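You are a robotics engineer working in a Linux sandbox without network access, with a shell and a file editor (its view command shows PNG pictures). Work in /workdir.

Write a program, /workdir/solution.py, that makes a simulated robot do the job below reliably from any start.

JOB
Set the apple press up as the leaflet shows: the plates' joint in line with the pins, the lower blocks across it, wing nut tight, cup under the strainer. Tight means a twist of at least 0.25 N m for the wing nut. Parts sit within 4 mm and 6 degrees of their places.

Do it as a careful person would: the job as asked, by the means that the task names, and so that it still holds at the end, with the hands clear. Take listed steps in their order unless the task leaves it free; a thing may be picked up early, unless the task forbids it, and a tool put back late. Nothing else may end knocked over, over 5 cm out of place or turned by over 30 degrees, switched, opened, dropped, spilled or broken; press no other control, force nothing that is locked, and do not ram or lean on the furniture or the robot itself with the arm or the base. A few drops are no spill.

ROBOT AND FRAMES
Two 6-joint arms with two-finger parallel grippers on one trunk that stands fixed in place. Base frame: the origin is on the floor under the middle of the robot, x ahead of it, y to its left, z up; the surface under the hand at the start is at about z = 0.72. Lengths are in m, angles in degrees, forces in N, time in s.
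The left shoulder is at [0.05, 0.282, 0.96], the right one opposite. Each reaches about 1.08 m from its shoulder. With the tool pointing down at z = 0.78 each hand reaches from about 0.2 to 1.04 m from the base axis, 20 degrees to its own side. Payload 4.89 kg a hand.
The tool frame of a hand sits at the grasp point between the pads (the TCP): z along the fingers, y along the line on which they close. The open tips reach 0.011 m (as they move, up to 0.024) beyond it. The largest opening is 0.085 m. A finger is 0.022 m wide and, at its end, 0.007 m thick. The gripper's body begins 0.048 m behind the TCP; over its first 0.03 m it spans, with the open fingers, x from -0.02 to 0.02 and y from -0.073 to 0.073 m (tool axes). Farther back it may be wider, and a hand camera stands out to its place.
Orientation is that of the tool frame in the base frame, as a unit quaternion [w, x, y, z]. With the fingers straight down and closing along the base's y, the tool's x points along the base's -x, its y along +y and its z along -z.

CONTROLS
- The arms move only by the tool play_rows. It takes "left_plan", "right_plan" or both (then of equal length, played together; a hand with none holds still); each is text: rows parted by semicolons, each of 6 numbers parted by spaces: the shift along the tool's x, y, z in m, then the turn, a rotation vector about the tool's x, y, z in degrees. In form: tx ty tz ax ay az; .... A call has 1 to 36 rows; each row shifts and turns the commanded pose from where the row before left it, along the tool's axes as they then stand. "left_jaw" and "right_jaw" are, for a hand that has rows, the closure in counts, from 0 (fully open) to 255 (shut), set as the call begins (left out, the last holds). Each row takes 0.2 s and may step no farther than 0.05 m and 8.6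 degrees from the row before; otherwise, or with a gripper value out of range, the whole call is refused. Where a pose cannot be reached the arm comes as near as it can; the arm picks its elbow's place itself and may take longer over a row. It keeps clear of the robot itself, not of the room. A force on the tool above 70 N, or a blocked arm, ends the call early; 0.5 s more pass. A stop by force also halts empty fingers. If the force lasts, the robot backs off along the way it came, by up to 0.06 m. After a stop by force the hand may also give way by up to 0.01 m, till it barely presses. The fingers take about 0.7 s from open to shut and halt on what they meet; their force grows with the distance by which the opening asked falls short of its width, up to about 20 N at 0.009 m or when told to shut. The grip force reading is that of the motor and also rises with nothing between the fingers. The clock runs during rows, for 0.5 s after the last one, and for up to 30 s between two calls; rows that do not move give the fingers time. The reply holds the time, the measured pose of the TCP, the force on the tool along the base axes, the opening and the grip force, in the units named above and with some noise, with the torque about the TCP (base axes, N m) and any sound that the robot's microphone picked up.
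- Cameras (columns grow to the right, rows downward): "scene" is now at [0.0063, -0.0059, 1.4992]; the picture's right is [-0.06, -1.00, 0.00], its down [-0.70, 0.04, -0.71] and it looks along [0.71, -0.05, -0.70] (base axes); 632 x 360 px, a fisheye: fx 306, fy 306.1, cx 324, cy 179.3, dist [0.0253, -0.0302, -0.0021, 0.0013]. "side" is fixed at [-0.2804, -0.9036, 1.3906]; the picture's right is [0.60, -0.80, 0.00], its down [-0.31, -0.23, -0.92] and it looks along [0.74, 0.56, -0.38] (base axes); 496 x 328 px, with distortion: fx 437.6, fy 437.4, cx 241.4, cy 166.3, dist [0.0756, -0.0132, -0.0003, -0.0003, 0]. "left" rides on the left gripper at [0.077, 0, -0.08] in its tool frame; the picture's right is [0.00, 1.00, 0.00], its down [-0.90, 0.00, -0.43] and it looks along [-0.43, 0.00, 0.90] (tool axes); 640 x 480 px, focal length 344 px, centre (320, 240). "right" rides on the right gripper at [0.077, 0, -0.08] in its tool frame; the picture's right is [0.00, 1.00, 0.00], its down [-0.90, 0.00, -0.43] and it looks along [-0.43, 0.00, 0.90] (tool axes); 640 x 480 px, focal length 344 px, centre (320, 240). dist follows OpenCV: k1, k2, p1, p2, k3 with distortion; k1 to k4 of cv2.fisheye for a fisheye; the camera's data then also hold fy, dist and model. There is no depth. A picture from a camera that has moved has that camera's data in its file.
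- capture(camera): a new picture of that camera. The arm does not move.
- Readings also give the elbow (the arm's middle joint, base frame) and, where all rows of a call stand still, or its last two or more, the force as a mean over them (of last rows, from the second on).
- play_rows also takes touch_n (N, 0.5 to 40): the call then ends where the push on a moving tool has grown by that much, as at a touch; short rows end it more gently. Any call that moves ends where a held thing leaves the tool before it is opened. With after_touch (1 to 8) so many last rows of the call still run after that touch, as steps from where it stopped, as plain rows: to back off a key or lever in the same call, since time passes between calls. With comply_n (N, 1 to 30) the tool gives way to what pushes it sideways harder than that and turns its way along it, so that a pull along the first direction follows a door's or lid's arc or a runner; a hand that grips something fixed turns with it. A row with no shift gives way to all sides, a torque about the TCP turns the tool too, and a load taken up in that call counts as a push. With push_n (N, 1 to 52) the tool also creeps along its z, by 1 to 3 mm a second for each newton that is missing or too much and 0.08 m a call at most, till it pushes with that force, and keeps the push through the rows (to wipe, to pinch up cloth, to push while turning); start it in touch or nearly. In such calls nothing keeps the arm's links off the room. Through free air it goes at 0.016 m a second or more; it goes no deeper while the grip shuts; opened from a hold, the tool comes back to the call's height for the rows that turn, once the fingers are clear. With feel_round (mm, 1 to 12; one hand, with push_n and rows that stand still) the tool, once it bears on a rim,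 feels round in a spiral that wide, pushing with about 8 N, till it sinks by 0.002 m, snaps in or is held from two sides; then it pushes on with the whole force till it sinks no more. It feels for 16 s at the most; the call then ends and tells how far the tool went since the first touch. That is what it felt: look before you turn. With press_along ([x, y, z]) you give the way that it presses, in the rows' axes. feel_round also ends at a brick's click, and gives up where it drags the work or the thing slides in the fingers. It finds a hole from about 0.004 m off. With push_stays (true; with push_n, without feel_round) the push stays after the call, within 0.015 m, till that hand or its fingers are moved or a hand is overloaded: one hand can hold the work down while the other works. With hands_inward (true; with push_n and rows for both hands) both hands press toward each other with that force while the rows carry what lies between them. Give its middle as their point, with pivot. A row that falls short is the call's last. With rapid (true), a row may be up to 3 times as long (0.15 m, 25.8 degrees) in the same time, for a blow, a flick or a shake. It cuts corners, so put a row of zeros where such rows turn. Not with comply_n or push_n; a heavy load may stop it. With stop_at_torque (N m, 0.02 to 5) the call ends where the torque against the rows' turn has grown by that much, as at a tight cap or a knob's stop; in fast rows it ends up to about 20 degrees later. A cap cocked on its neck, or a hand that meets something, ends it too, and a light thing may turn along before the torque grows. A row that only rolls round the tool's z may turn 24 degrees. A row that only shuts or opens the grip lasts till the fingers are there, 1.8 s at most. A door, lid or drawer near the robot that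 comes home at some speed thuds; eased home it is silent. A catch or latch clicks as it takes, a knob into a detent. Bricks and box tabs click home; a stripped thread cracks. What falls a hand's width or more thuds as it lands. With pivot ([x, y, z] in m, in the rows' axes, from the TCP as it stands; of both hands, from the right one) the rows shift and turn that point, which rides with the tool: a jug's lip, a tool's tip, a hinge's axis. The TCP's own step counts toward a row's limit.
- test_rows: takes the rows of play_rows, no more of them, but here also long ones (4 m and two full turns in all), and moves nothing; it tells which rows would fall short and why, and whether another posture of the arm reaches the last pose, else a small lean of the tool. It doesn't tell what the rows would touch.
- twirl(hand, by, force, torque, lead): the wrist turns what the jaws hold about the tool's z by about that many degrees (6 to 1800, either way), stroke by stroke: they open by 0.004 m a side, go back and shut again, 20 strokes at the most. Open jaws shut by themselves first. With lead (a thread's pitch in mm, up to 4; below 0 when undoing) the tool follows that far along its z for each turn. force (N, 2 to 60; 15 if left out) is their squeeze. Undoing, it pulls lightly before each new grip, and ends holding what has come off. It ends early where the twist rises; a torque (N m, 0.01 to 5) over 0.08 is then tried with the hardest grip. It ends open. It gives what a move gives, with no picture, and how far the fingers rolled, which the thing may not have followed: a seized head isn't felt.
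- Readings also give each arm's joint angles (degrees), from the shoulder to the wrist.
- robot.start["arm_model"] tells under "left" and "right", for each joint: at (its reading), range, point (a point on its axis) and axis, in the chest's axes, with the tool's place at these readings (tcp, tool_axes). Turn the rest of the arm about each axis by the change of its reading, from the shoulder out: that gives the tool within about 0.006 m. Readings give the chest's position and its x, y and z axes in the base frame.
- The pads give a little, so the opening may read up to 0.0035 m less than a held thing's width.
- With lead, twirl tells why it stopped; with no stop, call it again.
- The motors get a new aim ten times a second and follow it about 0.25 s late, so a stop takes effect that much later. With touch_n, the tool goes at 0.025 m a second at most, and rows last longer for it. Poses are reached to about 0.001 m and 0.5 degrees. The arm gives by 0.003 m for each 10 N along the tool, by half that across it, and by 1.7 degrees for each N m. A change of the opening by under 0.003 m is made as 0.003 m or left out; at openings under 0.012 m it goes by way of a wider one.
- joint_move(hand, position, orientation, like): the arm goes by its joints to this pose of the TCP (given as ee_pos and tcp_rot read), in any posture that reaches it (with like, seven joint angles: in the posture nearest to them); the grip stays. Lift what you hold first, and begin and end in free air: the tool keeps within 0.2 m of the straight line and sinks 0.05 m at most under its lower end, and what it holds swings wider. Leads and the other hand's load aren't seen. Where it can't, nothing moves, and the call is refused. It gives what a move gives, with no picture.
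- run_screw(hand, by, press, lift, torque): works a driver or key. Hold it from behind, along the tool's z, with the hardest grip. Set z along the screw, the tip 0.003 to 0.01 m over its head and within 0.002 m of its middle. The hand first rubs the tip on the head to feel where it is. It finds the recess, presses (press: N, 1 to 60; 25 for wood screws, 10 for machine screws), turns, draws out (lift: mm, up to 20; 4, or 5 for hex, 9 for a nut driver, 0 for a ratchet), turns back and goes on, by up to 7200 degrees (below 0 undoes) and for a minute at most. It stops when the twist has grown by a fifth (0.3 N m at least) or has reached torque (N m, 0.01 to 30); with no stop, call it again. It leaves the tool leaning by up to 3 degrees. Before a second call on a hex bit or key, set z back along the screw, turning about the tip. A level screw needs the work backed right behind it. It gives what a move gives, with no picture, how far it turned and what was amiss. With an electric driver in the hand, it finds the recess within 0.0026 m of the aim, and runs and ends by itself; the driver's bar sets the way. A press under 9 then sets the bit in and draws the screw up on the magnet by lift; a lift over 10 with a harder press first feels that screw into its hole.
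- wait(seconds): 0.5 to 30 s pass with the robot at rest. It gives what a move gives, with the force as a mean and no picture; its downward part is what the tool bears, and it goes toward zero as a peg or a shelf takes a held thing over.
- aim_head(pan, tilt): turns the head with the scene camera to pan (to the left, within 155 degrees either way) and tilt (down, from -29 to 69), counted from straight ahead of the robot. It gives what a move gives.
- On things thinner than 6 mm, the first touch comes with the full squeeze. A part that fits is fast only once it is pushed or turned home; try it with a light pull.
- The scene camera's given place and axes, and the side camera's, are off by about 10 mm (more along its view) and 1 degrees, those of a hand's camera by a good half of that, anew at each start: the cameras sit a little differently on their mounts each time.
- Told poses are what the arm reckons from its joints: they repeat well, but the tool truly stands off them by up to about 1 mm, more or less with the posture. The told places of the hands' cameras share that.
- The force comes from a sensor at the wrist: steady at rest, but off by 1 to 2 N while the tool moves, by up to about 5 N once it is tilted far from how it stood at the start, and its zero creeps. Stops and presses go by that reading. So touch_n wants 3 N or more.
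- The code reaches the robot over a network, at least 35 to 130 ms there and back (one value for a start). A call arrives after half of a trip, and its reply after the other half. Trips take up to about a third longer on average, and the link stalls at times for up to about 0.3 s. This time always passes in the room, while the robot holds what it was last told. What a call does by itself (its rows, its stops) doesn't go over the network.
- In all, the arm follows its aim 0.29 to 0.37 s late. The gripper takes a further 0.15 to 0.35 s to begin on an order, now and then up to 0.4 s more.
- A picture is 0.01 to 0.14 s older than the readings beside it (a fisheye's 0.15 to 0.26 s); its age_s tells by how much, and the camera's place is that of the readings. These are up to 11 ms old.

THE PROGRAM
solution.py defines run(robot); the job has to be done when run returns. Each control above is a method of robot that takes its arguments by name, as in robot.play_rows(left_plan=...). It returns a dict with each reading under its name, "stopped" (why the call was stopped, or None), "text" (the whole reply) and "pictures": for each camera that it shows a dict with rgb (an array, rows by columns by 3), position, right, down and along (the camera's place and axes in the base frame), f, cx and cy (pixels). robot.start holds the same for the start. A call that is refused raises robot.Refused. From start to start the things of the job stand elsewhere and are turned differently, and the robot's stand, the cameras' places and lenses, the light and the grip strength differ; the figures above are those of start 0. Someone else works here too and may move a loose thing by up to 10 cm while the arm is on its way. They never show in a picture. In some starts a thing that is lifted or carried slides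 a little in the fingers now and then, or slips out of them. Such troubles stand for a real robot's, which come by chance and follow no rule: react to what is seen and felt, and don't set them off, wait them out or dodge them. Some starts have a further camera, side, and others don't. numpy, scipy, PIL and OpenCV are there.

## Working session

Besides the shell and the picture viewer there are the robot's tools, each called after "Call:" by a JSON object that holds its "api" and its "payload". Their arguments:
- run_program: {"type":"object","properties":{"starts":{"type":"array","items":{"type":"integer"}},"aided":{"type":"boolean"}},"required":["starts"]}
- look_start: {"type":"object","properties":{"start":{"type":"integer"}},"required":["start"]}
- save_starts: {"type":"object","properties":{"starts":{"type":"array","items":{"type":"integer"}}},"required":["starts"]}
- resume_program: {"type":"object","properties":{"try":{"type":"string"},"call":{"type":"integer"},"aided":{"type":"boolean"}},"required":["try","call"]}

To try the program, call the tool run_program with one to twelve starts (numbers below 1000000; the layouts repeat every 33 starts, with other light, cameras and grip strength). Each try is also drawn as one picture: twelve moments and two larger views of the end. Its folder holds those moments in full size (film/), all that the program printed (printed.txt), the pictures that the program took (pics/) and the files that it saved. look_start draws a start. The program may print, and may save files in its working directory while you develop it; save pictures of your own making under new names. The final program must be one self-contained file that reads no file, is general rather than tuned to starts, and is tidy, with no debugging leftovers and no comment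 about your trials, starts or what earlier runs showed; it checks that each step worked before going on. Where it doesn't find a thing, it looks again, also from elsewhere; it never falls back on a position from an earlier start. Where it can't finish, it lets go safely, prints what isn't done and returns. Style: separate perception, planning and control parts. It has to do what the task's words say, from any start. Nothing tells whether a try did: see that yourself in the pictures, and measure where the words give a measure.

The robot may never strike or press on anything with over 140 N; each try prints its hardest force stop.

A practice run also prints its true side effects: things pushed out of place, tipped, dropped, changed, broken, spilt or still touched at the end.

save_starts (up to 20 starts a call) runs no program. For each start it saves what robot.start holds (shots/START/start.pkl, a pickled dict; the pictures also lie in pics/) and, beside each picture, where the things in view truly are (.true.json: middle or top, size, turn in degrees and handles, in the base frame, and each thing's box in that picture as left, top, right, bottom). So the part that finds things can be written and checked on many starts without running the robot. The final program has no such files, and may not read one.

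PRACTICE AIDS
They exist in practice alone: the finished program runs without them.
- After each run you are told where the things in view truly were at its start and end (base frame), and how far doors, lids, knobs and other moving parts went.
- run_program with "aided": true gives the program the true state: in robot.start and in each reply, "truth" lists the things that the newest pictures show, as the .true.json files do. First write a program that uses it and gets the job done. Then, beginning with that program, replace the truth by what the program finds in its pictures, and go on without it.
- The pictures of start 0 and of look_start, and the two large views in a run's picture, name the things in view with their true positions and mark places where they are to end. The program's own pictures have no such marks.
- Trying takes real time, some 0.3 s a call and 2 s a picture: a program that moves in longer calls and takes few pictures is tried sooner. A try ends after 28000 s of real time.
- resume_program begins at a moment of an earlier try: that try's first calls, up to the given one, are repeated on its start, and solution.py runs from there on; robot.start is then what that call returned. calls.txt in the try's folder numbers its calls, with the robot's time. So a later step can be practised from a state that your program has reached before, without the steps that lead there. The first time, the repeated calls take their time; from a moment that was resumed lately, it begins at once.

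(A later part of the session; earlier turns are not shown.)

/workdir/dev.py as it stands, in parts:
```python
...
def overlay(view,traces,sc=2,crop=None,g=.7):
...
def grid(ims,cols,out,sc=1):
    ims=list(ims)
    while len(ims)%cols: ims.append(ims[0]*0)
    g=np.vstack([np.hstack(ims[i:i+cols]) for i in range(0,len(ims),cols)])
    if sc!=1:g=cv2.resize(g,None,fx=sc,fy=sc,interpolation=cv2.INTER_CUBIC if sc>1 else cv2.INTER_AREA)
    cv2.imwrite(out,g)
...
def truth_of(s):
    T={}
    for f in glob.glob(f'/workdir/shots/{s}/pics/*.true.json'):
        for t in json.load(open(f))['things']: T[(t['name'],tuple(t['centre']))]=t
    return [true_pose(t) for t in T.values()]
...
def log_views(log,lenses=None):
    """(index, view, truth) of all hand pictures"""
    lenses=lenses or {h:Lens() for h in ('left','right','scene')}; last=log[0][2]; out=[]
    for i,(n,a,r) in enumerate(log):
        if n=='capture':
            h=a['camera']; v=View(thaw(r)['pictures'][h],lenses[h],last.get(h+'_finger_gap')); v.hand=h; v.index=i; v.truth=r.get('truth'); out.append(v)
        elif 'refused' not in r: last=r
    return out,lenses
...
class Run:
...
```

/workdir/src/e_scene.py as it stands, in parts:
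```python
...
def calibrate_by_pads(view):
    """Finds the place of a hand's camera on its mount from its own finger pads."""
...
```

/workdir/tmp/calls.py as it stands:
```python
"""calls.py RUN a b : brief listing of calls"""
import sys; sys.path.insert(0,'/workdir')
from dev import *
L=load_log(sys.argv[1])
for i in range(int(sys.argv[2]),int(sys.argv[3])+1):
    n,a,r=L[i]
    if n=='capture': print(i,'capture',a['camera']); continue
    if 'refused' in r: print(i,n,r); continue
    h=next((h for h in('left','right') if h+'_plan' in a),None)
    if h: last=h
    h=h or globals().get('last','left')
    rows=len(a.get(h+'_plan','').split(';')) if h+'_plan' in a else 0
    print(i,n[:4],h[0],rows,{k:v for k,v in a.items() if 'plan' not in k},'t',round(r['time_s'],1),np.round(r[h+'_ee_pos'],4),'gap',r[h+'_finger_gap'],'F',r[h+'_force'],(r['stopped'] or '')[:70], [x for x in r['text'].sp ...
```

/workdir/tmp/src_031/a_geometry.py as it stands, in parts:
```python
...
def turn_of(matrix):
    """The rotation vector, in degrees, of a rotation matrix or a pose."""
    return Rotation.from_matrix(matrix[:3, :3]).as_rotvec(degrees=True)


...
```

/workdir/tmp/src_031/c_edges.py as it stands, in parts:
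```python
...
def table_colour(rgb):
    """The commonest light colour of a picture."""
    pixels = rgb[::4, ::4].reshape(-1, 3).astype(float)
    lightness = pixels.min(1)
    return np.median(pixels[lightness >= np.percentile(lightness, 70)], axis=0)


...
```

```bash
cd /workdir; cat src/d_search.py src/e_scene.py
```

```text
# =============================================================================
# Perception: searching pictures for things
# =============================================================================


def band(values, low, high, soft):
    return np.clip(np.minimum(values - low, high - values) / soft + 0.5, 0, 1)


def cue(paint, image):
    """How well the colours of an image agree with a paint, from 0 to 1."""
    red, green, blue = (image[..., k] + 0.01 for k in range(3))
    warm, yellow, light = (red - green) / (red + green), (green - blue) / (green + blue), (red + green + blue) / 3
    if paint == "red":
        return band(warm, 0.25, 2, 0.08)
    if paint == "brass":
        return band(yellow, 0.32, 2, 0.1) * band(warm, -0.05, 0.27, 0.06)
    if paint == "iron":
        return band(light, -1, 0.3, 0.1) * band(warm, -0.12, 0.1, 0.06)
    if paint in ("green", "enamel"):
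        return band(warm, -1, -0.022, 0.03)
    if paint == "steel":
        return band(warm, -0.08, 0.08, 0.06) * band(yellow, -0.15, 0.14, 0.08)
    if paint == "mesh":
        return band(light, 0.2, 0.8, 0.15) * band(warm, -0.06, 0.06, 0.04) * band(yellow, -0.15, 0.08, 0.05)
    if paint == "print":
        return band(np.minimum(green, blue), -1, 0.68, 0.35)
    wood = band(warm, 0.055, 0.26, 0.04) * band(yellow, 0.07, 0.38, 0.06)
    return wood * (band(light, -1, 0.46, 0.15) if paint == "walnut" else band(light, 0.24, 2, 0.15))


def oriented_edges(image, soft):
    """Two maps of the edges in an image: the cosine and sine of twice their direction, times their strength."""
    across, along = (cv2.Sobel(image, cv2.CV_32F, *way, scale=0.125).reshape(*image.shape[:2], -1)
                     for way in ((1, 0), (0, 1)))
    xx, yy, xy = (across ** 2).mean(2), (along ** 2).mean(2), (across * along).mean(2)
    return (xx - yy) / (xx + yy + soft ** 2), 2 * xy / (xx + yy + soft ** 2)


class Area:
    """A level grid in a frame: x runs along its columns, y along its rows."""

    def __init__(self, frame, low, high, cell):
        self.cell, self.frame = cell, frame @ pose((*low, 0))
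        self.size = tuple(int(n) + 1 for n in np.round(np.subtract(high, low) / cell))

    @classmethod
    def around(cls, frame, reach, cell):
        return cls(frame, (-reach, -reach), (reach, reach), cell)

    def points(self):
        columns, rows = np.meshgrid(*map(np.arange, self.size))
        return carry(self.frame, self.cell * np.c_[columns.ravel(), rows.ravel(), np.zeros(rows.size)])


def top_of(bodies, points):
    """Height and paint of bodies as seen from straight above some points; the height is NaN beside them."""
    eye = points.mean(0) + (0, 0, 100)
    rays = unit(points - eye)
    depth, paint = cast(eye, rays, bodies)
    return np.where(np.isfinite(depth), eye[2] + np.minimum(depth, 200) * rays[:, 2], np.nan), paint


class Pattern:
    """What a thing looks like from above: weighted marks for its paints and edges, on level layers."""

    def __init__(self, bodies, paints, reach, cell, layer, edge_share=0.5, surround=0.8):
        self.cell, self.layers = cell, []
        area = Area.around(np.eye(4), reach, cell)
        height, paint = (values.reshape(area.size) for values in top_of(bodies, area.points()))
        points = area.points()[:, :2].reshape(*area.size, 2)
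        nearest = height[tuple(distance_transform_edt(np.isnan(height), return_indices=True)[1])]
        for name in paints:
            shown = (paint == PAINT_NAMES.index(name)).astype(np.float32)
            weights = shown - surround * cv2.GaussianBlur(shown, (0, 0), 4)
            weights *= (1 - edge_share) / len(paints) / weights[weights > 0].sum()
            self.add(name, points, weights, nearest, layer)
        if edge_share:
            relief = np.nan_to_num(height).astype(np.float32)
            cosine, sine = oriented_edges(np.minimum(relief, 0.004) + 0.1 * relief, 0.0005)
            weights = cosine + 1j * sine
            self.add("edge", points, weights * edge_share / np.abs(weights).sum(), cv2.dilate(relief, np.ones((3, 3))), layer)

    def add(self, name, points, weights, heights, layer):
        used = np.abs(weights) > 0.03 * np.abs(weights).max()
        levels = np.round(heights / layer)
        for level in np.unique(levels[used]):
            here = used & (levels == level)
            if np.abs(weights[here]).sum() > 0.02 * np.abs(weights).sum():
                self.layers.append((name, round(float(heights[here].mean()) / 0.003) * 0.003, points[here], weights[here]))

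    def kernel(self, points, weights, yaw):
        half = int(np.ceil(np.linalg.norm(points, axis=1).max() / self.cell))
        cells = np.round(points @ turn((0, 0, yaw))[:2, :2].T / self.cell).astype(int) + half
        kernel = np.zeros((2 * half + 1,) * 2, np.float32)
        np.add.at(kernel, (cells[:, 1], cells[:, 0]), weights)
        return kernel


class Mosaic:
    """Views laid together on level planes, without their fingers and the hiding bodies."""

    def __init__(self, views, area, hiding=()):
        self.area, self.planes, self.cues = area, {}, {}
        self.views = [(view, np.dstack([view.image, view.clear(hiding)])) for view in views]

    def plane(self, height):
        """The colours at a height over the area, and where any view shows them."""
        if height not in self.planes:
            area, total = self.area, 0
            grid = np.array([[area.cell, 0, 0], [0, area.cell, 0], [0, 0, height], [0, 0, 1]])
            xs, ys = (np.arange(n, dtype=np.float32) for n in area.size)
            for view, layers in self.views:
                warp = view.matrix @ (inverse(view.camera) @ area.frame)[:3] @ grid
                laid = cv2.warpPerspective(layers, warp, area.size, flags=cv2.INTER_LINEAR | cv2.WARP_INVERSE_MAP)
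                ahead = np.add.outer(warp[2, 1] * ys, warp[2, 0] * xs) > -warp[2, 2]
                x, y, z = map(float, carry(inverse(area.frame), view.camera[:3, 3]))
                squared = np.add.outer((area.cell * ys - y) ** 2, (area.cell * xs - x) ** 2) + (height - z) ** 2
                weight = cv2.blur(laid[..., 3], (7, 7)) * laid[..., 3] ** 2 * ahead / squared ** 4
                laid[..., 3] = 1
                total = total + laid * weight[..., None]
            self.planes[height] = total[..., :3] / np.maximum(total[..., 3:], 1e-12), total[..., 3] > 1e-6
        return self.planes[height]

    def cue(self, name, height):
        if (name, height) not in self.cues:
            image, seen = self.plane(height)
            inner = cv2.erode(seen.astype(np.float32), np.ones((3, 3)))
            maps = oriented_edges(image, 0.025) if name == "edge" else [cue(name, image)]
            self.cues[name, height] = [one * inner for one in maps]
        return self.cues[name, height]

    def sweep(self, pattern, yaws, count, spacing):
        """The best few places for a pattern, as scores and poses on the area."""
        scores = np.zeros((len(yaws), *self.area.size[::-1]), np.float32)
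        for score, yaw in zip(scores, yaws):
            for name, height, points, weights in pattern.layers:
                turned = weights * np.exp(2j * np.radians(yaw)) if name == "edge" else weights
                for values, part in zip(self.cue(name, height), (turned.real, turned.imag)):
                    score += cv2.filter2D(values, -1, pattern.kernel(points, part, yaw), borderType=cv2.BORDER_CONSTANT)
        best, found = scores.max(0), []
        for _ in range(count):
            _, score, _, (column, row) = cv2.minMaxLoc(best)
            yaw = yaws[scores[:, row, column].argmax()]
            found.append((score, self.area.frame @ upright(self.area.cell * column, self.area.cell * row, 0, yaw)))
            cv2.circle(best, (column, row), int(spacing / self.area.cell), -1, -1)
        return found


# =============================================================================
# Perception: what is where
# =============================================================================

TABLE_HEIGHT = 0.72
WORK_LOW, WORK_HIGH = np.array([-0.57, -0.35]), np.array([0.67, 0.42])  # the table top, in the press's frame
PRESS_SCORE, LEAFLET_SCORE = 0.38, 0.36  # the least scores at which they count as found
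SLIDES = [(0, 0, 0), (0, -5, 0), (4, 0, 0), (-4, 0, 0), (0, 0, 5), (0, 0, -5), (0, 0, 14), (0, 0, -14)]  # mm, mm, degrees
SWINGS = [(0, 0, sense * angle) for angle in range(24, 80, 11) for sense in (1, -1)]  # only two views tell these apart
LEANS = [(0, 0, 0), (5, 12, 0), (5, -12, 0), (5, 0, 12), (5, 0, -12)]  # mm up, degrees, degrees
LEDGES = [(0.011, 0.24), (0.145, 0.08), (0.159, 0.08), (0.1645, 0.09), (0.181, 0.06),
          (0.203, 0.06), (0.221, 0.04)]  # the heights at which a thing may lie on the press, and how far from the screw
HEAPS = (0.014, 0.022, 0.034)  # the heights at which it may lie on other parts


def nudged(at, values, centre):
    """A pose, shifted by millimetres and turned about a point by degrees."""
    return pose(centre + np.asarray(values[:3]) / 1000, values[3:6]) @ pose(-centre) @ at


@cache
def pattern_of(kind, rest=None):
    if kind == "press":
        return Pattern([(PRESS, np.eye(4))], ["red", "stave"], 0.26, 0.006, 0.03, edge_share=0)
    if kind == "leaflet":
        return Pattern(leaflet_bodies(np.eye(4)), ["print"], 0.27, 0.008, 0.015, edge_share=0, surround=1.05)
    return Pattern([(SHAPES[kind], rest.at)], [rest.paint], 0.09, 0.002, 0.008)


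def find_press(views, near=None):
    """The score and rough pose of the press: anywhere before the robot, or near a pose."""
    if near is None:
        area, yaws = Area(upright(z=TABLE_HEIGHT), (0, -1.1), (1.4, 1.1), 0.006), np.arange(0, 360, 10)
    else:
        area, yaws = Area.around(near, 0.3, 0.006), np.arange(-10, 11, 2)
    return Mosaic(views, area).sweep(pattern_of("press"), yaws, 1, 0.1)[0]


def find_leaflet(views, press):
    """The score and pose of the leaflet, which stands behind the press."""
    mosaic = Mosaic(views, Area(press, (-0.7, -0.1), (0.8, 0.6), 0.008), [(PRESS, press)])
    return mosaic.sweep(pattern_of("leaflet"), np.arange(-40, 41, 3), 1, 0.1)[0]


def best_shift(view, bodies, context, shifts):
    """Of some shifts of bodies along the camera's axes, the one that lays their outlines best on the picture's edges."""
    image, camera = view.image, view.camera
    traces = [Trace(view, image, camera, body, [*bodies, *context], 1) for body in bodies]
    points = np.vstack([carry(inverse(camera) @ at, trace.points) for trace, (_, at) in zip(traces, bodies)])
    angles = 2 * np.radians(bearing(np.vstack([trace.normals for trace in traces])))
    edges = cv2.GaussianBlur(np.dstack(oriented_edges(image, 0.02)), (0, 0), 1.3)
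    scores = [(sample(edges, view.pixels(points + some[:, None])) * np.c_[np.cos(angles), np.sin(angles)]).sum((1, 2))
              for some in np.array_split(shifts, len(shifts) // 4000 + 1)]
    return shifts[np.concatenate(scores).argmax()]


def pads_of(view):
    return [(PAD, at) for at in finger_poses(view.tool, view.gap)]


def calibrate_by_pads(view):
    """Finds the place of a hand's camera on its mount from its own finger pads."""
    toward = unit(carry(inverse(CAMERA_IN_TOOL), (0, 0, 0)))
    steps = lattice(np.arange(-0.013, 0.0131, 0.0007), np.arange(-0.013, 0.0131, 0.0007), np.arange(-0.027, 0.027, 0.0015))
    view.lens.mount = np.eye(4)
    shift = best_shift(view, pads_of(view), view.fingers(), steps @ np.array([(1, 0, 0), (0, 1, 0), toward]))
    fit = fit_edges([view], lambda values, view: (view.told @ mount_pose(values), pads_of(view)),
                    [*(-1000 * shift), 0, 0, 0], [2, 2, 2, 0.4, 0.4, 0.4], [5, 3, 2])
    view.lens.mount = mount_pose(fit.values)
    return fit


def calibrate_by_press(views, press):
    """Fits the mount of a hand's camera together with the press. Returns the pose of the press and the fit."""
    lens = views[0].lens

    def placed(values):
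        return nudged(press, [*values[6:9], 0, 0, values[9]], press[:3, 3])

    def stage(values, view):
        return view.told @ mount_pose(values), [(PRESS, placed(values)), *pads_of(view)]

    start = [*(1000 * lens.mount[:3, 3]), *turn_of(lens.mount), 0, 0, 0, 0]
    fit = fit_edges(views, stage, start, [1.5, 1.5, 1.5, 0.6, 0.6, 0.6, 8, 8, 3, 3], [14, 8, 4, 2.5])
    lens.mount = mount_pose(fit.values)
    return placed(fit.values), fit


def anchor(view, press, context):
    """Takes out of a view what its arm misreckons in that posture, as far as the press shows it."""
    eye = view.camera[:3, 3]
    fit = fit_edges([view], lambda values, view: (nudged(view.camera, values, eye), [(PRESS, press)]),
                    np.zeros(6), (1, 1, 1, 0.15, 0.15, 0.15), [5, 2.5], context)
    view.lens = replace(view.lens, drift=nudged(view.lens.drift, fit.values, eye))
    return view


def colour_match(view, body, context, first=0):
    """How well a view agrees with the paint of a body's first solid, and how large a share of that paint it shows."""
    shape, at = body
    if shape is SHAPES["cup"] and lean_of(at) > 45:
        first = 1
    corners = view.pixels(carry(inverse(view.camera) @ at, corners_of(shape[first:])))
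    pixels = lattice(*np.linspace(corners.min(0), corners.max(0), 28).T)
    eye, rays = view.camera[:3, 3], view.rays(pixels, view.camera)
    depth, paint = cast(eye, rays, [body])
    shown = (depth < cast(eye, rays, [*context, *view.fingers()])[0]) & ((pixels > 0) & (pixels < view.size - 1)).all(1)
    painted = paint == PAINT_NAMES.index(shape[first].paint)
    if (shown & painted).sum() < 4:
        return 0.0, 0.0
    colours = sample(view.image, pixels[shown & painted][None])
    return float(cue(shape[first].paint, colours).mean()), float(shown[painted].mean())


def accent_shows(views, kind, at, context):
    """Whether the knob of a plate or the shaft of a lying pin has its colour, which tells them from wood and pulp."""
    if kind != "plate" and (kind != "pin" or lean_of(at) < 45):
        return True
    matches = [colour_match(view, (SHAPES[kind], at), context, 1) for view in views]
    return np.mean([match for match, share in matches if share > 0.5] or 0) > 0.45


@dataclass
class Sighting:
    at: np.ndarray
    support: float
    colour: float
    bonus: float = 0.0  # for being where it was expected
    moved: bool = False  # it has slid in the fingers

    @property
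    def score(self):
        return self.support * self.colour ** 0.5 + self.bonus


def views_of(views, body, context, count=3, share=0.4):
    """The nearest few views that show a good part of a body."""
    middle = carry(body[1], middle_of(body[0]))
    ahead = [view for view in views if unit(carry(inverse(view.camera), middle))[2] > 0.6]
    ahead.sort(key=lambda view: length(view.camera[:3, 3] - middle))
    return list(itertools.islice((view for view in ahead if colour_match(view, body, context)[1] > share), count))


def sight(views, kind, at, context, spread, spans, frame=np.eye(4), centre=None):
    """Fits a thing near a pose. spread is in millimetres and degrees, along the axes of a frame."""
    shape, local = SHAPES[kind], inverse(frame) @ at
    centre = carry(local, middle_of(shape) if centre is None else centre)
    fit = fit_edges(views, lambda values, view: (view.camera, [(shape, frame @ nudged(local, values, centre))]),
                    np.zeros(6), spread, spans, context)
    at = frame @ nudged(local, fit.values, centre)
    colour = max(colour_match(view, (shape, at), context)[0] for view in views)
    return Sighting(at, fit.support if fit.points >= 12 else 0.0, colour)


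def sight_held(views, kind, held, contact, context):
    """Fits a part in the fingers, between which it may have slid or swung. The first view is the holding hand's."""
    at, across = views[0].tool @ held, views[0].tool[:3, 1]
    ahead = unit(np.cross(across, at[:3, 2]))
    frame = pose(rotation=np.c_[ahead, across, np.cross(ahead, across)])
    swivel, alone = 3 if kind == "plate" else 0.4, len(views) == 1
    context = context if alone else [*context, *views[0].fingers()]
    starts = [frame @ nudged(inverse(frame) @ at, (x, 0, z, 0, swing, 0), carry(inverse(frame) @ at, contact))
              for x, z, swing in SLIDES + ([] if alone else SWINGS)]
    slid = max((sight(views, kind, start, context, (4, 0.3, 4, 0.5, 6, swivel), [16, 9, 5, 2.5], frame, contact)
                for start in starts), key=lambda seen: seen.support)
    give = (0.7, 0.25, 1, 0.3, 0.6, swivel) if alone else (1.5, 0.3, 1.5, 0.5, 3, swivel)
    firm = sight(views, kind, at, context, give, [7, 4, 2.5], frame, contact)
    margin = 0.12 if alone and kind not in ("plate", "block") else 0.03
    return replace(slid, moved=True) if slid.support > firm.support + margin else firm


def sight_resting(views, kind, at, context, may_lean=False):
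    """Fits a part that rests near a pose."""
    shifts = lattice(*[np.arange(-0.009, 0.0091, 0.001)] * 2, [0])
    axes = views[0].camera[:3, :3]
    shift = axes @ best_shift(views[0], [(SHAPES[kind], at)], [*context, *views[0].fingers()], shifts @ axes)
    level = max((sight(views, kind, start, context, (6, 6, 0.4, 0.2, 0.2, 8), [9, 5, 2.5])
                 for start in [at, shifted(at, *shift)][:1 + (length(shift) > 0.002)]), key=lambda seen: seen.support)
    if not may_lean:
        return level
    centre = carry(level.at, middle_of(SHAPES[kind]))
    leaning = max((sight(views, kind, nudged(level.at, (0, 0, *lean, 0), centre), context, (4, 4, 5, 8, 8, 6), [14, 8, 4, 2.5])
                   for lean in LEANS), key=lambda seen: seen.support)
    sightlines = unit(np.array([view.camera[:3, 3] for view in views]) - centre)
    margin = 0.22 if (sightlines @ sightlines.T).min() > 0.9 else 0.06
    return leaning if leaning.support > level.support + margin else level


def sight_threaded(views, kind, at, context):
    """Fits a part that a hole or the screw keeps upright and in line: all that can be amiss is its height."""
    return max((sight(views, kind, shifted(at, z=rise), context, (0.8, 0.8, 4, 0.3, 0.3, 6), [9, 5, 2.5])
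                for rise in (0, 0.006, 0.012, 0.02)), key=lambda seen: seen.score)


def overlap(a, b):
    """Whether two bodies take up the same room."""
    def inner_points(shape, at):
        return carry(at, np.vstack([0.7 * corners_of([solid]) + 0.3 * middle_of([solid]) for solid in shape]))
    return min(distance_to(a, inner_points(*b)).min(), distance_to(b, inner_points(*a)).min()) < -0.0005


@dataclass(eq=False)
class Part:
    kind: str
    at: np.ndarray = None  # None while its place is not known, or a hand holds it
    last: np.ndarray = None  # the point at which it was last known to be
    seat: object = None
    fell_from: np.ndarray = None  # where it left a hand; since then it may lie on anything, and any way up
    searches: int = 0  # how often it has been looked for since it was lost
    steady: bool = False  # a search has found it just where it had been lost

    @property
    def body(self):
        return SHAPES[self.kind], self.at

    @property
    def fallen(self):
        return self.fell_from is not None

    def distance(self, at):
        """How far a pose is from where the part was last known to be."""
        return 9.0 if self.last is None else length(self.last - at[:3, 3])

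    def lose(self, place=None):
        """Forgets the pose of the part; with a place, it has fallen from there."""
        self.last, self.fell_from = (self.at[:3, 3], self.fell_from) if place is None else (place, place)
        self.at, self.seat, self.searches = None, None, 0


class Scene:
    """What is known of the press, the leaflet and the parts."""

    GOOD, SURE = 0.33, 0.45  # the least scores for a part on the bare table, and anywhere else
    PLAIN = 0.65  # a part that shows so well in its old place is not searched for

    def __init__(self, press):
        self.press, self.leaflet = press, None
        self.parts = [Part(kind) for kind, count in COUNTS.items() for _ in range(count)]
        self.refuted = []  # the kinds and poses of parts that a hand did not find where they seemed to be

    @property
    def floor(self):
        return self.press[2, 3]

    def fixtures(self):
        return [(PRESS, self.press), *([] if self.leaflet is None else leaflet_bodies(self.leaflet)[:1])]

    def bodies(self, but=None):
        return self.fixtures() + [part.body for part in self.parts if part.at is not None and part is not but]

    def loose(self, kind=None):
        return [part for part in self.parts if part.at is not None and part.seat is None and kind in (None, part.kind)]

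    def missing(self, kind=None):
        return [part for part in self.parts if part.at is None and kind in (None, part.kind)]

    def in_view(self, views, point, reach):
        """The loose parts near a point that some views ought to show."""
        return [part for part in self.loose() if length(part.at[:2, 3] - point[:2]) < reach
                and views_of(views, part.body, self.bodies(part), share=0.55)]

    def inland(self, at):
        """How far a pose is within the edge of the table."""
        level = carry(inverse(self.press), at[:3, 3])[:2]
        return np.minimum(level - WORK_LOW, WORK_HIGH - level).min()

    def whole_table(self):
        return Area(self.press, WORK_LOW, WORK_HIGH, 0.002)

    def table_around(self, point, reach):
        return Area.around(upright(*point[:2], self.floor), reach, 0.002)

    def rests(self, kind):
        """The ways in which a missing part of a kind may rest."""
        fallen = any(part.fallen for part in self.missing(kind))
        return [UPRIGHT[kind], *(OVERTURNED.get(kind, []) if fallen else [])]

    def seeds(self, mosaic, kind, rests):
        """The poses at which a mosaic may show a kind of part."""
        return [at @ rest.at for rest in rests
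                for score, at in mosaic.sweep(pattern_of(kind, rest), np.arange(0, max(rest.period, 1), 12),
                                              len(self.missing(kind)) + 3, 0.02) if score > 0.15]

    def seeds_aloft(self, views, part):
        """The poses at which some views may show a fallen part lying on the press, or on other parts."""
        kind, (*place, top), seeds = part.kind, part.fell_from, []
        ledges = [(shifted(self.press, z=height), reach) for height, reach in LEDGES]
        ledges += [(upright(*place, self.floor + height), 0.16) for height in HEAPS]
        for frame, reach in ledges:
            if frame[2, 3] < top + 0.01 and length(frame[:2, 3] - place) < reach + 0.2:
                above = [solid for solid in PRESS if self.floor + solid.high > frame[2, 3] + 0.03]
                mosaic = Mosaic(views, Area.around(frame, reach, 0.002), [(above, self.press), *self.fixtures()[1:]])
                seeds += self.seeds(mosaic, kind, OVERTURNED[kind] if kind == "pin" else self.rests(kind))
        return [at for at in seeds if -0.005 < self.air_under(kind, at) < 0.008]

    def detect(self, views, area, doubted=(), guesses=()):
        """Searches an area of the table for the missing parts, and for some whose places are in doubt.

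        guesses are further kinds and poses to try.
        """
        hints = []
        for part in doubted:
            context = self.bodies(part)
            seen = self.sight(views, part.kind, part.at, context)
            if seen.score > self.PLAIN and apart(seen.at, part.at) < 0.004 and not part.fallen:
                part.at = seen.at
            else:
                hints.append((part.kind, part.at))
                part.lose()
        mosaic = Mosaic(views, area, self.fixtures())
        for kind in filter(self.missing, COUNTS):
            seeds = self.seeds(mosaic, kind, self.rests(kind)) + [at for name, at in guesses if name == kind]
            self.adopt(kind, views, seeds, [at for name, at in hints if name == kind])

    def top_blocks(self):
        """The seated blocks that could be knocked aside: the topmost, until the nut is on."""
        blocks = [part for part in self.parts if part.seat and part.kind == "block"]
        if any(part.seat and part.kind == "nut" for part in self.parts):
            return []
        return [part for part in blocks if all(other.at[2, 3] < part.at[2, 3] + 0.005 for other in blocks)]

    def astray(self, views, part):
        """Whether some views that ought to show a seated part show it off its seat, or not at all."""
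        context = self.bodies(part)
        if showing := views_of(views, part.body, context, share=0.35):
            seen = sight_resting(showing, part.kind, part.at, context)
            return seen.score < self.GOOD or part.seat.miss(self.press, seen.at) > 0.9
        return False

    def on_screw(self):
        """The parts that the screw goes through, the topmost first."""
        parts = [part for part in self.parts if part.kind in ("disc", "washer") and part.at is not None]
        return sorted((part for part in parts if apart(part.at, self.press) < 0.006), key=lambda part: -part.at[2, 3])

    def air_under(self, kind, at):
        """How far a part at a pose is from touching anything; below 0 if it reaches into something."""
        points = carry(at, outline_of(SHAPES[kind]))
        return min(points[:, 2].min() - self.floor, *(distance_to(body, points).min() for body in self.bodies()))

    def taken(self, kind, at):
        """Whether a pose reaches into another part. Standing pins do so with their holder."""
        return any(overlap((SHAPES[kind], at), part.body) for part in self.parts if part.at is not None
                   and ({kind, part.kind} != {"pin", "holder"} or max(lean_of(at), lean_of(part.at)) > 20))

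    def believable(self, views, kind, seen):
        if seen.score < self.GOOD or self.inland(seen.at) < -0.02 or self.taken(kind, seen.at):
            return False
        showing, air = views_of(views, (SHAPES[kind], seen.at), self.bodies()), self.air_under(kind, seen.at)
        if not showing or not accent_shows(showing, kind, seen.at, self.bodies()):
            return False
        if any(length(seen.at[2, :3] - rest.at[2, :3]) < 0.02 and seen.at[2, 3] - rest.at[2, 3] < self.floor + 0.005
               for rest in self.rests(kind)):
            return distance_to((BOARD, self.press), carry(seen.at, outline_of(SHAPES[kind])) + (0, 0, 0.004)).min() > -0.003
        return seen.score > self.SURE and -0.003 < air < 0.0045

    def oddity(self, kind, at):
        """How much less likely a pose is for a missing part: overturned, high up, or far from where it fell."""
        ran = [length(part.fell_from[:2] - at[:2, 3]) if part.fallen else 0 for part in self.missing(kind)]
        return 0.05 * (lean_of(at) > 45) + 0.1 * (at[2, 3] > self.floor + 0.08) + 0.5 * min(ran)

    def settled(self, kind, at):
        """The pose into which a part would sink on what lies under it."""
        centre = carry(at, middle_of(SHAPES[kind]))
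        points = carry(at, outline_of(SHAPES[kind]))
        low = [([solid for solid in shape if place[2, 3] + solid.high < points[:, 2].min() + 0.024], place)
               for shape, place in self.bodies() if lean_of(place) < 90]
        depths = np.fmax(top_of(low, points)[0], self.floor) - points[:, 2]
        slopes = lattice(*[np.linspace(-0.45, 0.45, 37)] * 2)
        rises = (depths - slopes @ (points - centre)[:, :2].T).max(1)
        best = (rises + 0.004 * np.linalg.norm(slopes, axis=1)).argmin()
        x, y = np.degrees(np.arctan(slopes[best]))
        return nudged(at, (0, 0, 1000 * rises[best], y, -x, 0), centre)

    def spun(self, kind, sightings):
        """Poses all round for a round part on its side, whose patch of colour does not tell which way it points."""
        if kind not in ("cup", "strainer") or not sightings:
            return []
        x, y, _ = carry(max(sightings, key=lambda seen: seen.score).at, middle_of(SHAPES[kind]))
        return [upright(x, y, self.floor, yaw) @ OVERTURNED[kind][0].at for yaw in range(0, 360, 24)]

    @staticmethod
    def sight(views, kind, at, context, may_lean=False):
        """Fits a resting part in the best of some views."""
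        showing = views_of(views, (SHAPES[kind], at), context)
        return sight_resting(showing, kind, at, context, may_lean) if showing else Sighting(at, 0.0, 0.0)

    def adopt(self, kind, views, seeds, hints=()):
        """Takes the seeds that fit best for the missing parts of a kind. Hints are earlier poses: glare cannot refute them."""
        context = self.bodies()
        sightings = [self.sight(views, kind, at, context) for at in hints]
        for seen, at in zip(sightings, hints):
            if apart(seen.at, at) < 0.004:
                seen.colour, seen.bonus = max(seen.colour, 0.8), 0.1
        fallen = any(part.fallen for part in self.missing(kind))
        sightings += [self.sight(views, kind, at, context) for at in seeds if fallen or not self.taken(kind, at)]
        if fallen:
            sightings += [self.sight(views, kind, at, context) for at in self.spun(kind, sightings)]
            best = sorted(sightings, key=lambda seen: self.oddity(kind, seen.at) - seen.score)[:8]
            sightings += [self.sight(views, kind, self.settled(kind, seen.at), context, k < 4) for k, seen in enumerate(best)]
        for seen in sightings:
            seen.bonus -= 0.08 * sum(name == kind and apart(at, seen.at) < 0.012 for name, at in self.refuted)
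        for seen in sorted(sightings, key=lambda seen: self.oddity(kind, seen.at) - seen.score):
            if self.missing(kind) and self.believable(views, kind, seen):
                part = min(self.missing(kind), key=lambda part: part.distance(seen.at))
                part.at, part.steady = seen.at, part.searches > 0 and part.distance(seen.at) < 0.003
```

```bash
cd /workdir; grep -h calibrated runs/03[0-4]*/debug.txt | awk '{print}' | head -100; cat runs/034_start77*/printed.txt | tail -60 | cut -c1-220
```

```text
[24] calibrated 5 0.8 [-1.48 -1.04  8.35  0.42 -0.1  -0.05  3.35 -1.39  0.87 -0.11]
[53] calibrated 6 0.7 [ 5.06 -0.18 -2.76 -0.09  0.24  0.2  -0.27 -0.03 -2.57  0.09]
[24] calibrated 4 0.75 [ 2.25  1.84 -2.54  0.51 -0.7   0.55 -0.92 -3.71  0.31 -0.07]
[53] calibrated 6 0.74 [ 3.32  4.63  0.85  0.35  0.15 -0.45 -0.35 -1.39 -1.43  0.07]
[18] calibrated 3 0.81 [ 2.97 -0.48 -1.34  0.4  -0.47 -0.42  1.43 -1.17  0.01 -1.06]
[52] calibrated 6 0.72 [ 2.62 -2.68  1.04 -0.5   0.14 -0.55 -0.43 -0.04 -0.4  -1.65]
[24] calibrated 6 0.82 [-4.86  4.77  1.71 -0.45 -0.58  0.37 -0.57 -3.03  0.82  0.09]
[49] calibrated 6 0.79 [-1.19 -4.94  4.51  0.44 -0.65  0.06  0.44  0.22 -1.42 -0.05]
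[30] calibrated 6 0.72 [ 1.36 -5.29 -3.35  0.18  0.28 -0.45  3.49 -1.65  0.97 -0.03]
[61] calibrated 6 0.78 [ 2.11 -0.99  6.46 -0.22 -0.01 -0.25  5.06 -1.21 -1.34  0.02]
[27] calibrated 5 0.72 [-1.66  1.27  0.99 -0.08  0.1   0.44  1.24 -0.43  0.03 -0.06]
[52] calibrated 6 0.79 [-0.31  1.79  5.09  0.37 -0.21  1.19  0.44 -0.36 -1.04  0.08]
[27] calibrated 6 0.74 [-2.36 -0.94 10.28 -0.46 -0.28 -0.04  2.13 -2.06  0.53 -0.04]
[56] calibrated 6 0.76 [-1.06 -1.6  -7.68 -0.17  0.09  0.25  0.46 -0.98 -1.81  0.06]
[24] calibrated 6 0.73 [ 1.75  3.01 -6.21  0.46  0.33  0.4  -1.01 -2.43  1.02 -0.16]
[53] calibrated 6 0.7 [-0.87 -5.48 23.86  0.59  0.25 -0.74  4.03  0.73 -2.43  0.07]
[27] calibrated 6 0.78 [ 3.98 -2.03 -0.59 -0.39  0.45  0.52 -0.58 -0.24  0.99 -0.05]
[53] calibrated 6 0.77 [ 2.18  3.47 -1.78  0.1   0.12  0.04 -0.46 -0.21 -2.19 -0.05]
[27] calibrated 6 0.7 [-0.61  5.86  7.15 -0.07  0.26 -0.27  3.42 -1.41  0.61  0.03]
[52] calibrated 5 0.67 [-8.17  2.63  3.23 -0.26  0.04 -0.12  0.08 -5.46 -1.56 -0.01]
[24] calibrated 6 0.77 [-5.25  4.55  7.46  0.14  0.16  0.1   1.76  0.64  1.14 -0.05]
[51] calibrated 5 0.78 [-2.68 -2.28 -5.21 -0.22  0.22 -0.31  0.32 -2.14 -2.27 -0.08]
[30] calibrated 6 0.79 [-1.63 -2.02 -7.27 -0.67 -0.07 -0.6   1.4  -0.94  0.93 -0.07]
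[55] calibrated 5 0.81 [-5.99  3.93  2.04  0.02  0.29 -0.02  0.19  0.31 -2.2   0.02]
[32] calibrated 6 0.73 [-2.04 -4.56 -1.07  0.47  0.23  0.05  1.74  1.31 -0.83 -0.16]
[60] calibrated 5 0.8 [-6.96  0.58  7.59 -0.55 -0.59  0.22  0.92 -1.13 -0.15  0.11]
[30] calibrated 6 0.79 [ 1.15 -0.58  3.05 -1.06 -0.04  0.38  2.82  1.01  1.09 -0.02]
[57] calibrated 6 0.76 [ 5.93 -0.98 -4.03 -0.23  0.05 -0.04 -0.09 -0.63 -1.3   0.01]
[21] calibrated 5 0.78 [ -4.16  -2.66 -10.29  -0.26   0.3    0.75   0.48   1.16   0.97  -0.08]
[49] calibrated 6 0.78 [-3.33 -1.34  7.26 -0.13  0.2  -0.02 -0.33 -0.26 -2.28  0.12]
[30] calibrated 5 0.82 [  1.51  -5.33 -11.88   0.09  -0.21  -0.06   2.56  -4.75  -0.09  -0.12]
[58] calibrated 6 0.75 [-4.24  2.2  -1.42  0.37  0.27  0.04  1.16  0.24 -1.12  0.1 ]
[18] calibrated 3 0.84 [-1.12  5.25  8.6  -0.14  0.22  0.25  2.02 -0.41 -0.38  0.93]
[46] calibrated 6 0.79 [-2.97  1.37 -0.63  0.93 -0.04 -0.41 -0.33 -1.43 -0.5   0.03]
[27] calibrated 6 0.76 [ 4.85  0.96  5.59 -0.51  0.31 -0.26  0.98 -2.69 -0.57  0.06]
[53] calibrated 6 0.81 [ 2.73 -2.14 11.03  0.15 -0.46  0.36  0.27  0.38  1.42 -0.13]
[21] calibrated 5 0.78 [ -4.15  -2.68 -10.28  -0.26   0.29   0.75   0.55   1.07   0.91  -0.06]
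[49] calibrated 6 0.78 [-3.29 -1.34  7.26 -0.13  0.18 -0.03 -0.44 -0.21 -2.12  0.07]
[30] calibrated 6 0.8 [-3.020e+00  1.260e+00 -1.064e+01  5.400e-01 -2.200e-01  1.000e-02
[59] calibrated 6 0.78 [ 1.65  5.97 -9.64  0.2   0.32  0.14 -0.03 -0.75 -1.01  0.02]
[24] calibrated 6 0.79 [ 1.41  0.66  0.1  -0.59 -0.14  0.33  3.74 -3.42 -1.2  -0.02]
[49] calibrated 6 0.81 [-3.69  4.63 -3.01 -0.38  0.14 -0.13 -0.67  0.76  1.38 -0.07]
[30] calibrated 6 0.81 [-0.67 -0.63 -2.6  -0.35 -0.18  0.59  3.31 -0.73  1.06  0.05]
[56] calibrated 6 0.75 [ 0.65  4.14 -8.87  0.17  0.36  0.16 -0.13 -0.76 -2.77  2.01]
[30] calibrated 6 0.73 [ 0.8  -0.81  4.41 -0.07  0.08  0.29  2.82 -4.41  0.48 -0.09]
[57] calibrated 5 0.69 [-6.04 -0.97  2.27  0.35  0.23  0.25 -0.37 -1.06 -1.82  0.1 ]
[27] calibrated 6 0.81 [ 1.13  4.63 -5.67  0.21  0.37 -0.71  2.4  -4.71  1.36 -0.03]
[52] calibrated 6 0.77 [ 0.48  3.08 -8.72  0.04  0.04  0.3  -1.27 -0.72 -1.62  0.01]
[30] calibrated 6 0.74 [-1.55  4.21  3.66 -0.52 -0.25 -0.16 -2.19  1.28  0.8   2.01]
[58] calibrated 6 0.75 [-0.48  0.21 -2.73  0.74 -0.36 -0.15 -1.07 -0.9  -2.22  0.01]
[24] calibrated 5 0.84 [-3.8   3.52 10.23 -0.1  -0.36 -0.15  1.54 -0.79  1.04 -0.02]
[53] calibrated 6 0.77 [ 3.06  0.76 10.7  -0.05 -0.26 -0.36 -1.24 -0.17 -1.89  0.  ]
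[27] calibrated 6 0.75 [-4.55 -1.93 -3.52 -0.59  0.07  0.14  1.    2.71  1.2  -0.05]
[53] calibrated 6 0.78 [-1.53 -3.38 -4.76 -0.33  0.45 -0.04 -0.28  0.11 -2.46  2.12]
[30] calibrated 6 0.79 [ 8.35  1.49 -7.78  0.39 -0.22 -0.26  3.21 -3.59  0.68  0.  ]
[54] calibrated 6 0.8 [-3.2   0.32  3.35  0.48  0.02 -0.6   0.22  1.13 -0.03 -0.08]
[30] calibrated 6 0.73 [-2.05  4.45 -5.5   0.02  0.61  0.4   1.   -3.06  0.48 -0.05]
[56] calibrated 6 0.75 [-0.69  1.23 -5.06 -0.27  0.33  0.01  0.27 -0.78 -0.94  0.16]
[30] calibrated 6 0.76 [ 1.85  2.06 -0.15 -0.36 -0.36 -0.03  2.05 -0.34  0.67  0.12]
[58] calibrated 6 0.79 [ 4.72  0.55 -8.55  0.44  0.59 -0.47  0.6  -1.89 -0.94 -0.08]
[27] calibrated 6 0.7 [-0.66  5.85  7.16 -0.08  0.27 -0.32  3.45 -1.36  0.61  0.05]
[52] calibrated 5 0.68 [-8.13  2.61  3.23 -0.27  0.04 -0.08 -0.08 -5.62 -1.64 -0.07]
[30] calibrated 6 0.78 [ 1.16 -0.59  3.06 -1.07 -0.04  0.38  2.81  0.98  1.2  -0.02]
[57] calibrated 6 0.76 [ 5.94 -0.97 -4.03 -0.22  0.04 -0.04 -0.07 -0.64 -1.69  0.05]
[18] calibrated 3 0.83 [-1.06  5.27  8.59 -0.14  0.2   0.29  2.25 -0.47 -0.43  0.88]
[46] calibrated 6 0.78 [-3.04  1.4  -0.64  0.95 -0.01 -0.44 -0.73 -1.41 -0.42  0.13]
[30] calibrated 6 0.74 [ 0.74 -0.8   4.41 -0.06  0.1   0.26  2.67 -4.47  0.54 -0.05]
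[55] calibrated 5 0.68 [-6.07 -0.93  2.26  0.37  0.23  0.22 -0.29 -0.77 -1.67  0.08]
[24] calibrated 5 0.84 [-3.880e+00  3.520e+00  1.023e+01 -1.100e-01 -3.200e-01 -1.700e-01
[53] calibrated 6 0.78 [ 3.1   0.78 10.69 -0.04 -0.27 -0.36 -1.13 -0.39 -2.06 -0.05]
[30] calibrated 6 0.76 [ 1.92  2.1  -0.17 -0.34 -0.37  0.03  2.15 -0.47  0.93  0.05]
[58] calibrated 6 0.79 [ 4.74  0.55 -8.54  0.43  0.59 -0.45  0.47 -1.48 -1.19 -0.02]
[32] calibrated 6 0.79 [ -4.05  -4.5  -11.25  -0.42  -0.74   0.29   4.91  -3.45  -0.05  -0.04]
[56] calibrated 6 0.77 [-0.46 -3.08 -9.56 -0.17 -0.85 -0.44  0.88 -0.13 -0.57  0.04]
[30] calibrated 6 0.75 [  5.69   0.8  -11.32  -0.07  -0.74   0.25   5.07  -3.26   0.9   -0.03]
[58] calibrated 6 0.81 [ -1.54  -0.69 -14.51  -0.2    0.55   0.16  -1.54   0.53  -3.52   2.03]
[27] calibrated 6 0.78 [ 8.72 -1.88 -1.22 -0.29  0.05  0.06  4.71 -3.    1.28  0.01]
[49] calibrated 6 0.79 [ 1.58  3.28  3.6   0.6  -0.02  0.22 -0.34 -0.69 -1.57 -0.04]
[32] calibrated 6 0.78 [ 0.31 -0.88 10.01 -0.14  0.02  0.32  4.39  1.02  1.09 -0.1 ]
[61] calibrated 5 0.66 [-0.71  1.73  0.11 -0.09 -0.01  0.89  0.26 -0.13 -1.76  0.11]
[24] calibrated 4 0.78 [ -1.06   1.   -12.21   0.16   0.44   0.71  -0.76  -3.24   0.42  -0.  ]
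[51] calibrated 6 0.73 [-1.04  2.26 -1.51 -0.24 -0.53  0.09  0.14 -0.66 -1.89 -0.05]
[31] calibrated 6 0.76 [ 0.52  2.65  0.99 -0.49 -0.81 -0.37  2.04 -0.33  0.51 -0.15]
[57] calibrated 5 0.75 [ 4.39 -3.18 -9.77  0.39 -0.84  0.3   0.52 -4.3  -0.9   0.14]
[27] calibrated 5 0.82 [-1.01  0.25 -2.82 -0.38 -0.12  0.37  0.   -1.12  0.55 -0.03]
[53] calibrated 6 0.71 [-0.69  6.81 -0.31 -0.02  0.43 -0.53  1.6  -0.08 -1.93  0.1 ]
[24] calibrated 6 0.8 [-5.11  0.69 10.16  0.27 -0.44  0.08  1.37  1.49  1.4  -0.06]
[47] calibrated 6 0.74 [ 0.55  1.96  8.18  0.28  0.04  0.19  0.06  0.05 -2.84 -0.03]
[32] calibrated 6 0.83 [-1.2   2.91 -6.23  0.15  0.08 -0.12  1.72 -3.27  0.98 -0.01]
[58] calibrated 6 0.74 [ 6.15  4.12  0.67 -0.4   0.13 -0.22 -0.57 -5.22 -2.31  0.02]
[30] calibrated 6 0.72 [ -0.54  -0.26 -14.52   0.03  -0.19   0.46   0.    -0.15  -6.07  -0.19]
[56] calibrated 5 0.74 [-2.11  4.29  3.04 -0.16 -0.4   0.29 -0.62 -1.76  4.54  0.12]
[27] calibrated 6 0.78 [-9.5  -0.55  0.61  0.02  0.18  0.07  3.33 -2.67  0.73 -0.07]
[58] calibrated 6 0.76 [ 4.07 -2.62 -1.67 -0.18  0.7  -0.15 -0.58 -0.33 -1.48  0.08]
[27] calibrated 5 0.81 [ 3.58  1.54  0.11  0.47  0.25 -0.77  2.96 -0.15  0.67 -0.1 ]
[53] calibrated 6 0.69 [-2.55  1.02 -5.22 -0.27  0.55  0.51 -1.29 -0.79 -1.51  0.02]
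[347] Trying again: the front half plate does not go in.
[356] Trying again: the plate was not in the fingers.
[425] Trying again: the plate was not in the fingers.
[440] Trying again: the plate was not in the fingers.
[516] Trying again: the block has shifted too far in the fingers.
[548] Trying again: the block has shifted too far in the fingers.
[580] Trying again: the block has shifted too far in the fingers.
[614] Trying again: the block has shifted too far in the fingers.
[648] Trying again: the block has shifted too far in the fingers.
[680] Trying again: the block has shifted too far in the fingers.
[712] Trying again: the block has shifted too far in the fingers.
[746] Trying again: the block has shifted too far in the fingers.
ABORT
```

```bash
cd /workdir; python tmp/calls.py 034_start77 1 57 | cut -c1-110; cat > tmp/t77.py <<'E'
import sys; sys.path.insert(0,'/workdir')
from dev import *
R=Run('034_start77'); print(R.press)
for h in ('left','right'): print(h, R.lenses[h].mount[:3,3]*1e3, turn_of(R.lenses[h].mount), R.lenses[h].drift[:3,3]*1e3, R.lenses[h].white)
E
python tmp/t77.py
```

```text
1 play l 22 {'left_jaw': 0} t 6.6 [0.4013 0.4982 1.1106] gap 0.0851 F [0.1, 0.0, -0.1]  []
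2 play r 21 {'right_jaw': 0} t 11.7 [ 0.2983 -0.6761  1.1102] gap 0.0851 F [0.1, 0.1, -0.2]  []
3 capture scene
4 play r 26 {'right_jaw': 0} t 18.8 [ 0.7216 -0.3674  1.1105] gap 0.0851 F [-0.1, -1.4, -0.2]  []
5 wait r 0 {'seconds': 0.5} t 20.0 [ 0.7216 -0.3676  1.1105] gap 0.0851 F [0.1, -1.0, 0.0]  []
6 capture right
7 play r 19 {'right_jaw': 0} t 25.1 [ 0.8622 -0.2979  1.1107] gap 0.0851 F [-0.2, -0.5, 0.3]  []
8 wait r 0 {'seconds': 0.5} t 26.3 [ 0.8621 -0.298   1.1107] gap 0.0851 F [-0.3, -0.5, 0.4]  []
9 capture right
10 play r 32 {'right_jaw': 0} t 34.0 [ 0.8617 -0.5084  1.1098] gap 0.0851 F [-0.7, -0.2, -0.6]  []
11 wait r 0 {'seconds': 0.5} t 35.1 [ 0.8617 -0.5082  1.11  ] gap 0.0851 F [-0.7, -0.2, -0.6]  []
12 capture right
13 play r 19 {'right_jaw': 0} t 40.2 [ 0.7922 -0.0878  1.1104] gap 0.0851 F [-0.4, -0.4, -0.1]  []
14 wait r 0 {'seconds': 0.5} t 41.3 [ 0.7921 -0.0879  1.1105] gap 0.0851 F [-0.3, -0.5, -0.1]  []
15 capture right
16 play r 22 {'right_jaw': 0} t 47.0 [ 0.7918 -0.6478  1.1101] gap 0.0851 F [0.1, -0.1, -0.4]  []
17 wait r 0 {'seconds': 0.5} t 48.1 [ 0.7917 -0.6477  1.1103] gap 0.0851 F [0.0, -0.1, -0.2]  []
18 capture right
19 play r 26 {'right_jaw': 0} t 54.6 [ 0.9318 -0.0874  1.0404] gap 0.0851 F [-0.1, 0.3, -0.4]  []
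20 wait r 0 {'seconds': 0.5} t 55.8 [ 0.9318 -0.0875  1.0405] gap 0.0851 F [-0.1, 0.3, -0.1]  []
21 capture right
22 play r 19 {'right_jaw': 0} t 60.9 [ 0.7226 -0.0877  1.1102] gap 0.0851 F [-0.1, 0.2, -0.2]  []
23 wait r 0 {'seconds': 0.5} t 62.0 [ 0.7227 -0.0877  1.1101] gap 0.0851 F [0.0, 0.2, -0.3]  []
24 capture right
25 play r 19 {'right_jaw': 0} t 67.0 [ 0.6522 -0.1576  1.1108] gap 0.0851 F [0.2, -0.3, 0.1]  []
26 wait r 0 {'seconds': 0.5} t 68.1 [ 0.6523 -0.1575  1.1107] gap 0.0851 F [0.3, -0.2, 0.1]  []
27 capture right
28 play r 21 {'right_jaw': 0} t 73.5 [ 0.7923 -0.0179  1.0407] gap 0.0851 F [-0.3, -0.1, -0.5]  []
29 wait r 0 {'seconds': 0.5} t 74.7 [ 0.7923 -0.0178  1.0406] gap 0.0851 F [-0.4, 0.2, -0.8]  []
30 capture right
31 play r 36 {'right_jaw': 0} t 85.2 [ 0.4336 -0.6582  1.0959] gap 0.0851 F [0.4, 0.0, -0.3]  []
32 play r 10 {'right_jaw': 0} t 88.0 [ 0.2989 -0.6765  1.1089] gap 0.0851 F [0.3, -0.1, 0.0]  []
33 play l 22 {'left_jaw': 0} t 93.3 [0.8622 0.3316 1.1101] gap 0.0851 F [-1.6, -0.6, -0.3]  []
34 wait l 0 {'seconds': 0.5} t 94.5 [0.8621 0.3317 1.1103] gap 0.0851 F [-1.8, -1.0, -0.3]  []
35 capture left
36 play l 35 {'left_jaw': 0} t 102.7 [0.8621 0.3316 1.1091] gap 0.0851 F [-0.5, -0.3, 0.1]  []
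37 wait l 0 {'seconds': 0.5} t 103.9 [0.862  0.3317 1.1092] gap 0.0851 F [-0.6, -0.3, -0.1]  []
38 capture left
39 play l 31 {'left_jaw': 0} t 111.3 [0.7225 0.0524 1.1094] gap 0.0851 F [0.5, -0.2, 0.0]  []
40 wait l 0 {'seconds': 0.5} t 112.5 [0.7225 0.0525 1.1093] gap 0.0851 F [0.3, -0.3, 0.2]  []
41 capture left
42 play l 32 {'left_jaw': 0} t 120.1 [0.6524 0.2621 1.1101] gap 0.0851 F [0.9, 0.0, 0.0]  []
43 wait l 0 {'seconds': 0.5} t 121.2 [0.6525 0.262  1.11  ] gap 0.0851 F [0.5, 0.0, 0.1]  []
44 capture left
45 play l 22 {'left_jaw': 0} t 126.9 [0.933  0.2622 1.0396] gap 0.0851 F [-1.6, -0.3, 0.7]  []
46 wait l 0 {'seconds': 0.5} t 128.0 [0.9329 0.2622 1.0396] gap 0.0851 F [-1.6, -0.3, 0.5]  []
47 capture left
48 play l 23 {'left_jaw': 0} t 133.9 [ 0.6517 -0.1573  1.1105] gap 0.0851 F [-1.1, 0.5, 0.4]  []
49 wait l 0 {'seconds': 0.5} t 135.0 [ 0.6517 -0.1573  1.1104] gap 0.0851 F [-0.9, 0.2, 0.3]  []
50 capture left
51 play l 25 {'left_jaw': 0} t 141.3 [ 0.7221 -0.0178  1.1097] gap 0.0851 F [-0.5, -1.2, 0.2]  []
52 wait l 0 {'seconds': 0.5} t 142.4 [ 0.7221 -0.0179  1.1097] gap 0.0851 F [-0.5, -0.9, 0.1]  []
53 capture left
54 play l 9 {'left_jaw': 0} t 145.5 [ 0.5823 -0.0877  1.1104] gap 0.0851 F [0.6, 0.9, 0.3]  []
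55 wait l 0 {'seconds': 0.5} t 146.6 [ 0.5825 -0.0876  1.1104] gap 0.0851 F [0.3, 0.9, 0.3]  []
56 capture left
57 play l 23 {'left_jaw': 171} t 179.5 [0.7292 0.1632 0.8742] gap 0.0281 F [-1.1, -0.3, 0.8]  []
[[-0.00337557  0.9999943   0.          0.78600316]
 [-0.9999943  -0.00337557  0.         -0.10414913]
 [ 0.          0.          1.          0.71392662]
 [ 0.          0.          0.          1.        ]]
left [-2.10958224  4.29000582  3.03640566] [-0.15942376 -0.40453752  0.29086601] [ 0.83787999  3.35377413 -4.54166478] [188. 190. 169.]
right [ -0.53867125  -0.25619781 -14.52080211] [ 0.02521918 -0.19377872  0.46132405] [0. 0. 0.] [175. 177. 163.]
```

Call:
{"api": "save_starts", "payload": {"starts": [77]}}

```text
shots/77: start.pkl, pics/000_scene.true.json, pics/000_right.true.json, pics/000_left.true.json, pics/000_side.true.json
```

```bash
cd /workdir; cat > tmp/t77.py <<'E'
import sys; sys.path.insert(0,'/workdir')
from dev import *
R=Run('034_start77')
for k,T in truth_of(77): print(k,T[:3,3].round(4))
L=R.log; V,lenses=log_views(L[:31]); V=[v for v in V if v.hand=='right']
lens=lenses['right']; lens.white=np.median([table_colour(v.rgb) for v in V],axis=0)
ims=[]
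for v in V:
    f=calibrate_by_pads(v); print(v.index,f.values.round(2),round(f.support,2),f.points)
    ims.append(overlay(v,f.traces,2,(900,300)))
grid(ims[-4:],2,'tmp/o.png')
E
python tmp/t77.py
```

```text
pin [0.733 0.164 0.724]
pin [0.777 0.182 0.724]
plate [ 0.5987 -0.1503  0.72  ]
plate [1.0304 0.0674 0.72  ]
block [ 0.755 -0.628  0.72 ]
block [ 0.58 -0.61  0.72]
block [ 0.847 -0.56   0.72 ]
block [ 0.613 -0.338  0.72 ]
disc [0.888 0.312 0.72 ]
washer [ 0.913 -0.359  0.72 ]
strainer [ 0.893 -0.486  0.72 ]
cup [ 0.762 -0.376  0.72 ]
nut [ 0.631 -0.391  0.72 ]
holder [0.755 0.173 0.72 ]
6 [ -0.85  -0.23 -14.5    0.02  -0.09   0.37] 0.83 200
9 [ -0.77   0.07 -14.61   0.19  -0.13   0.35] 0.92 200
12 [ -0.74  -0.01 -14.6    0.16  -0.13   0.37] 0.92 200
15 [ -0.74   0.04 -14.61   0.18  -0.16   0.33] 0.92 200
18 [ -0.83   0.07 -14.62   0.2   -0.1    0.35] 0.9 200
21 [ -0.83   0.09 -14.62   0.21  -0.11   0.33] 0.92 200
24 [ -0.77   0.07 -14.62   0.2   -0.13   0.35] 0.92 200
27 [ -0.73  -0.03 -14.59   0.15  -0.13   0.38] 0.91 200
30 [ -0.74   0.08 -14.61   0.21  -0.14   0.36] 0.93 200
```

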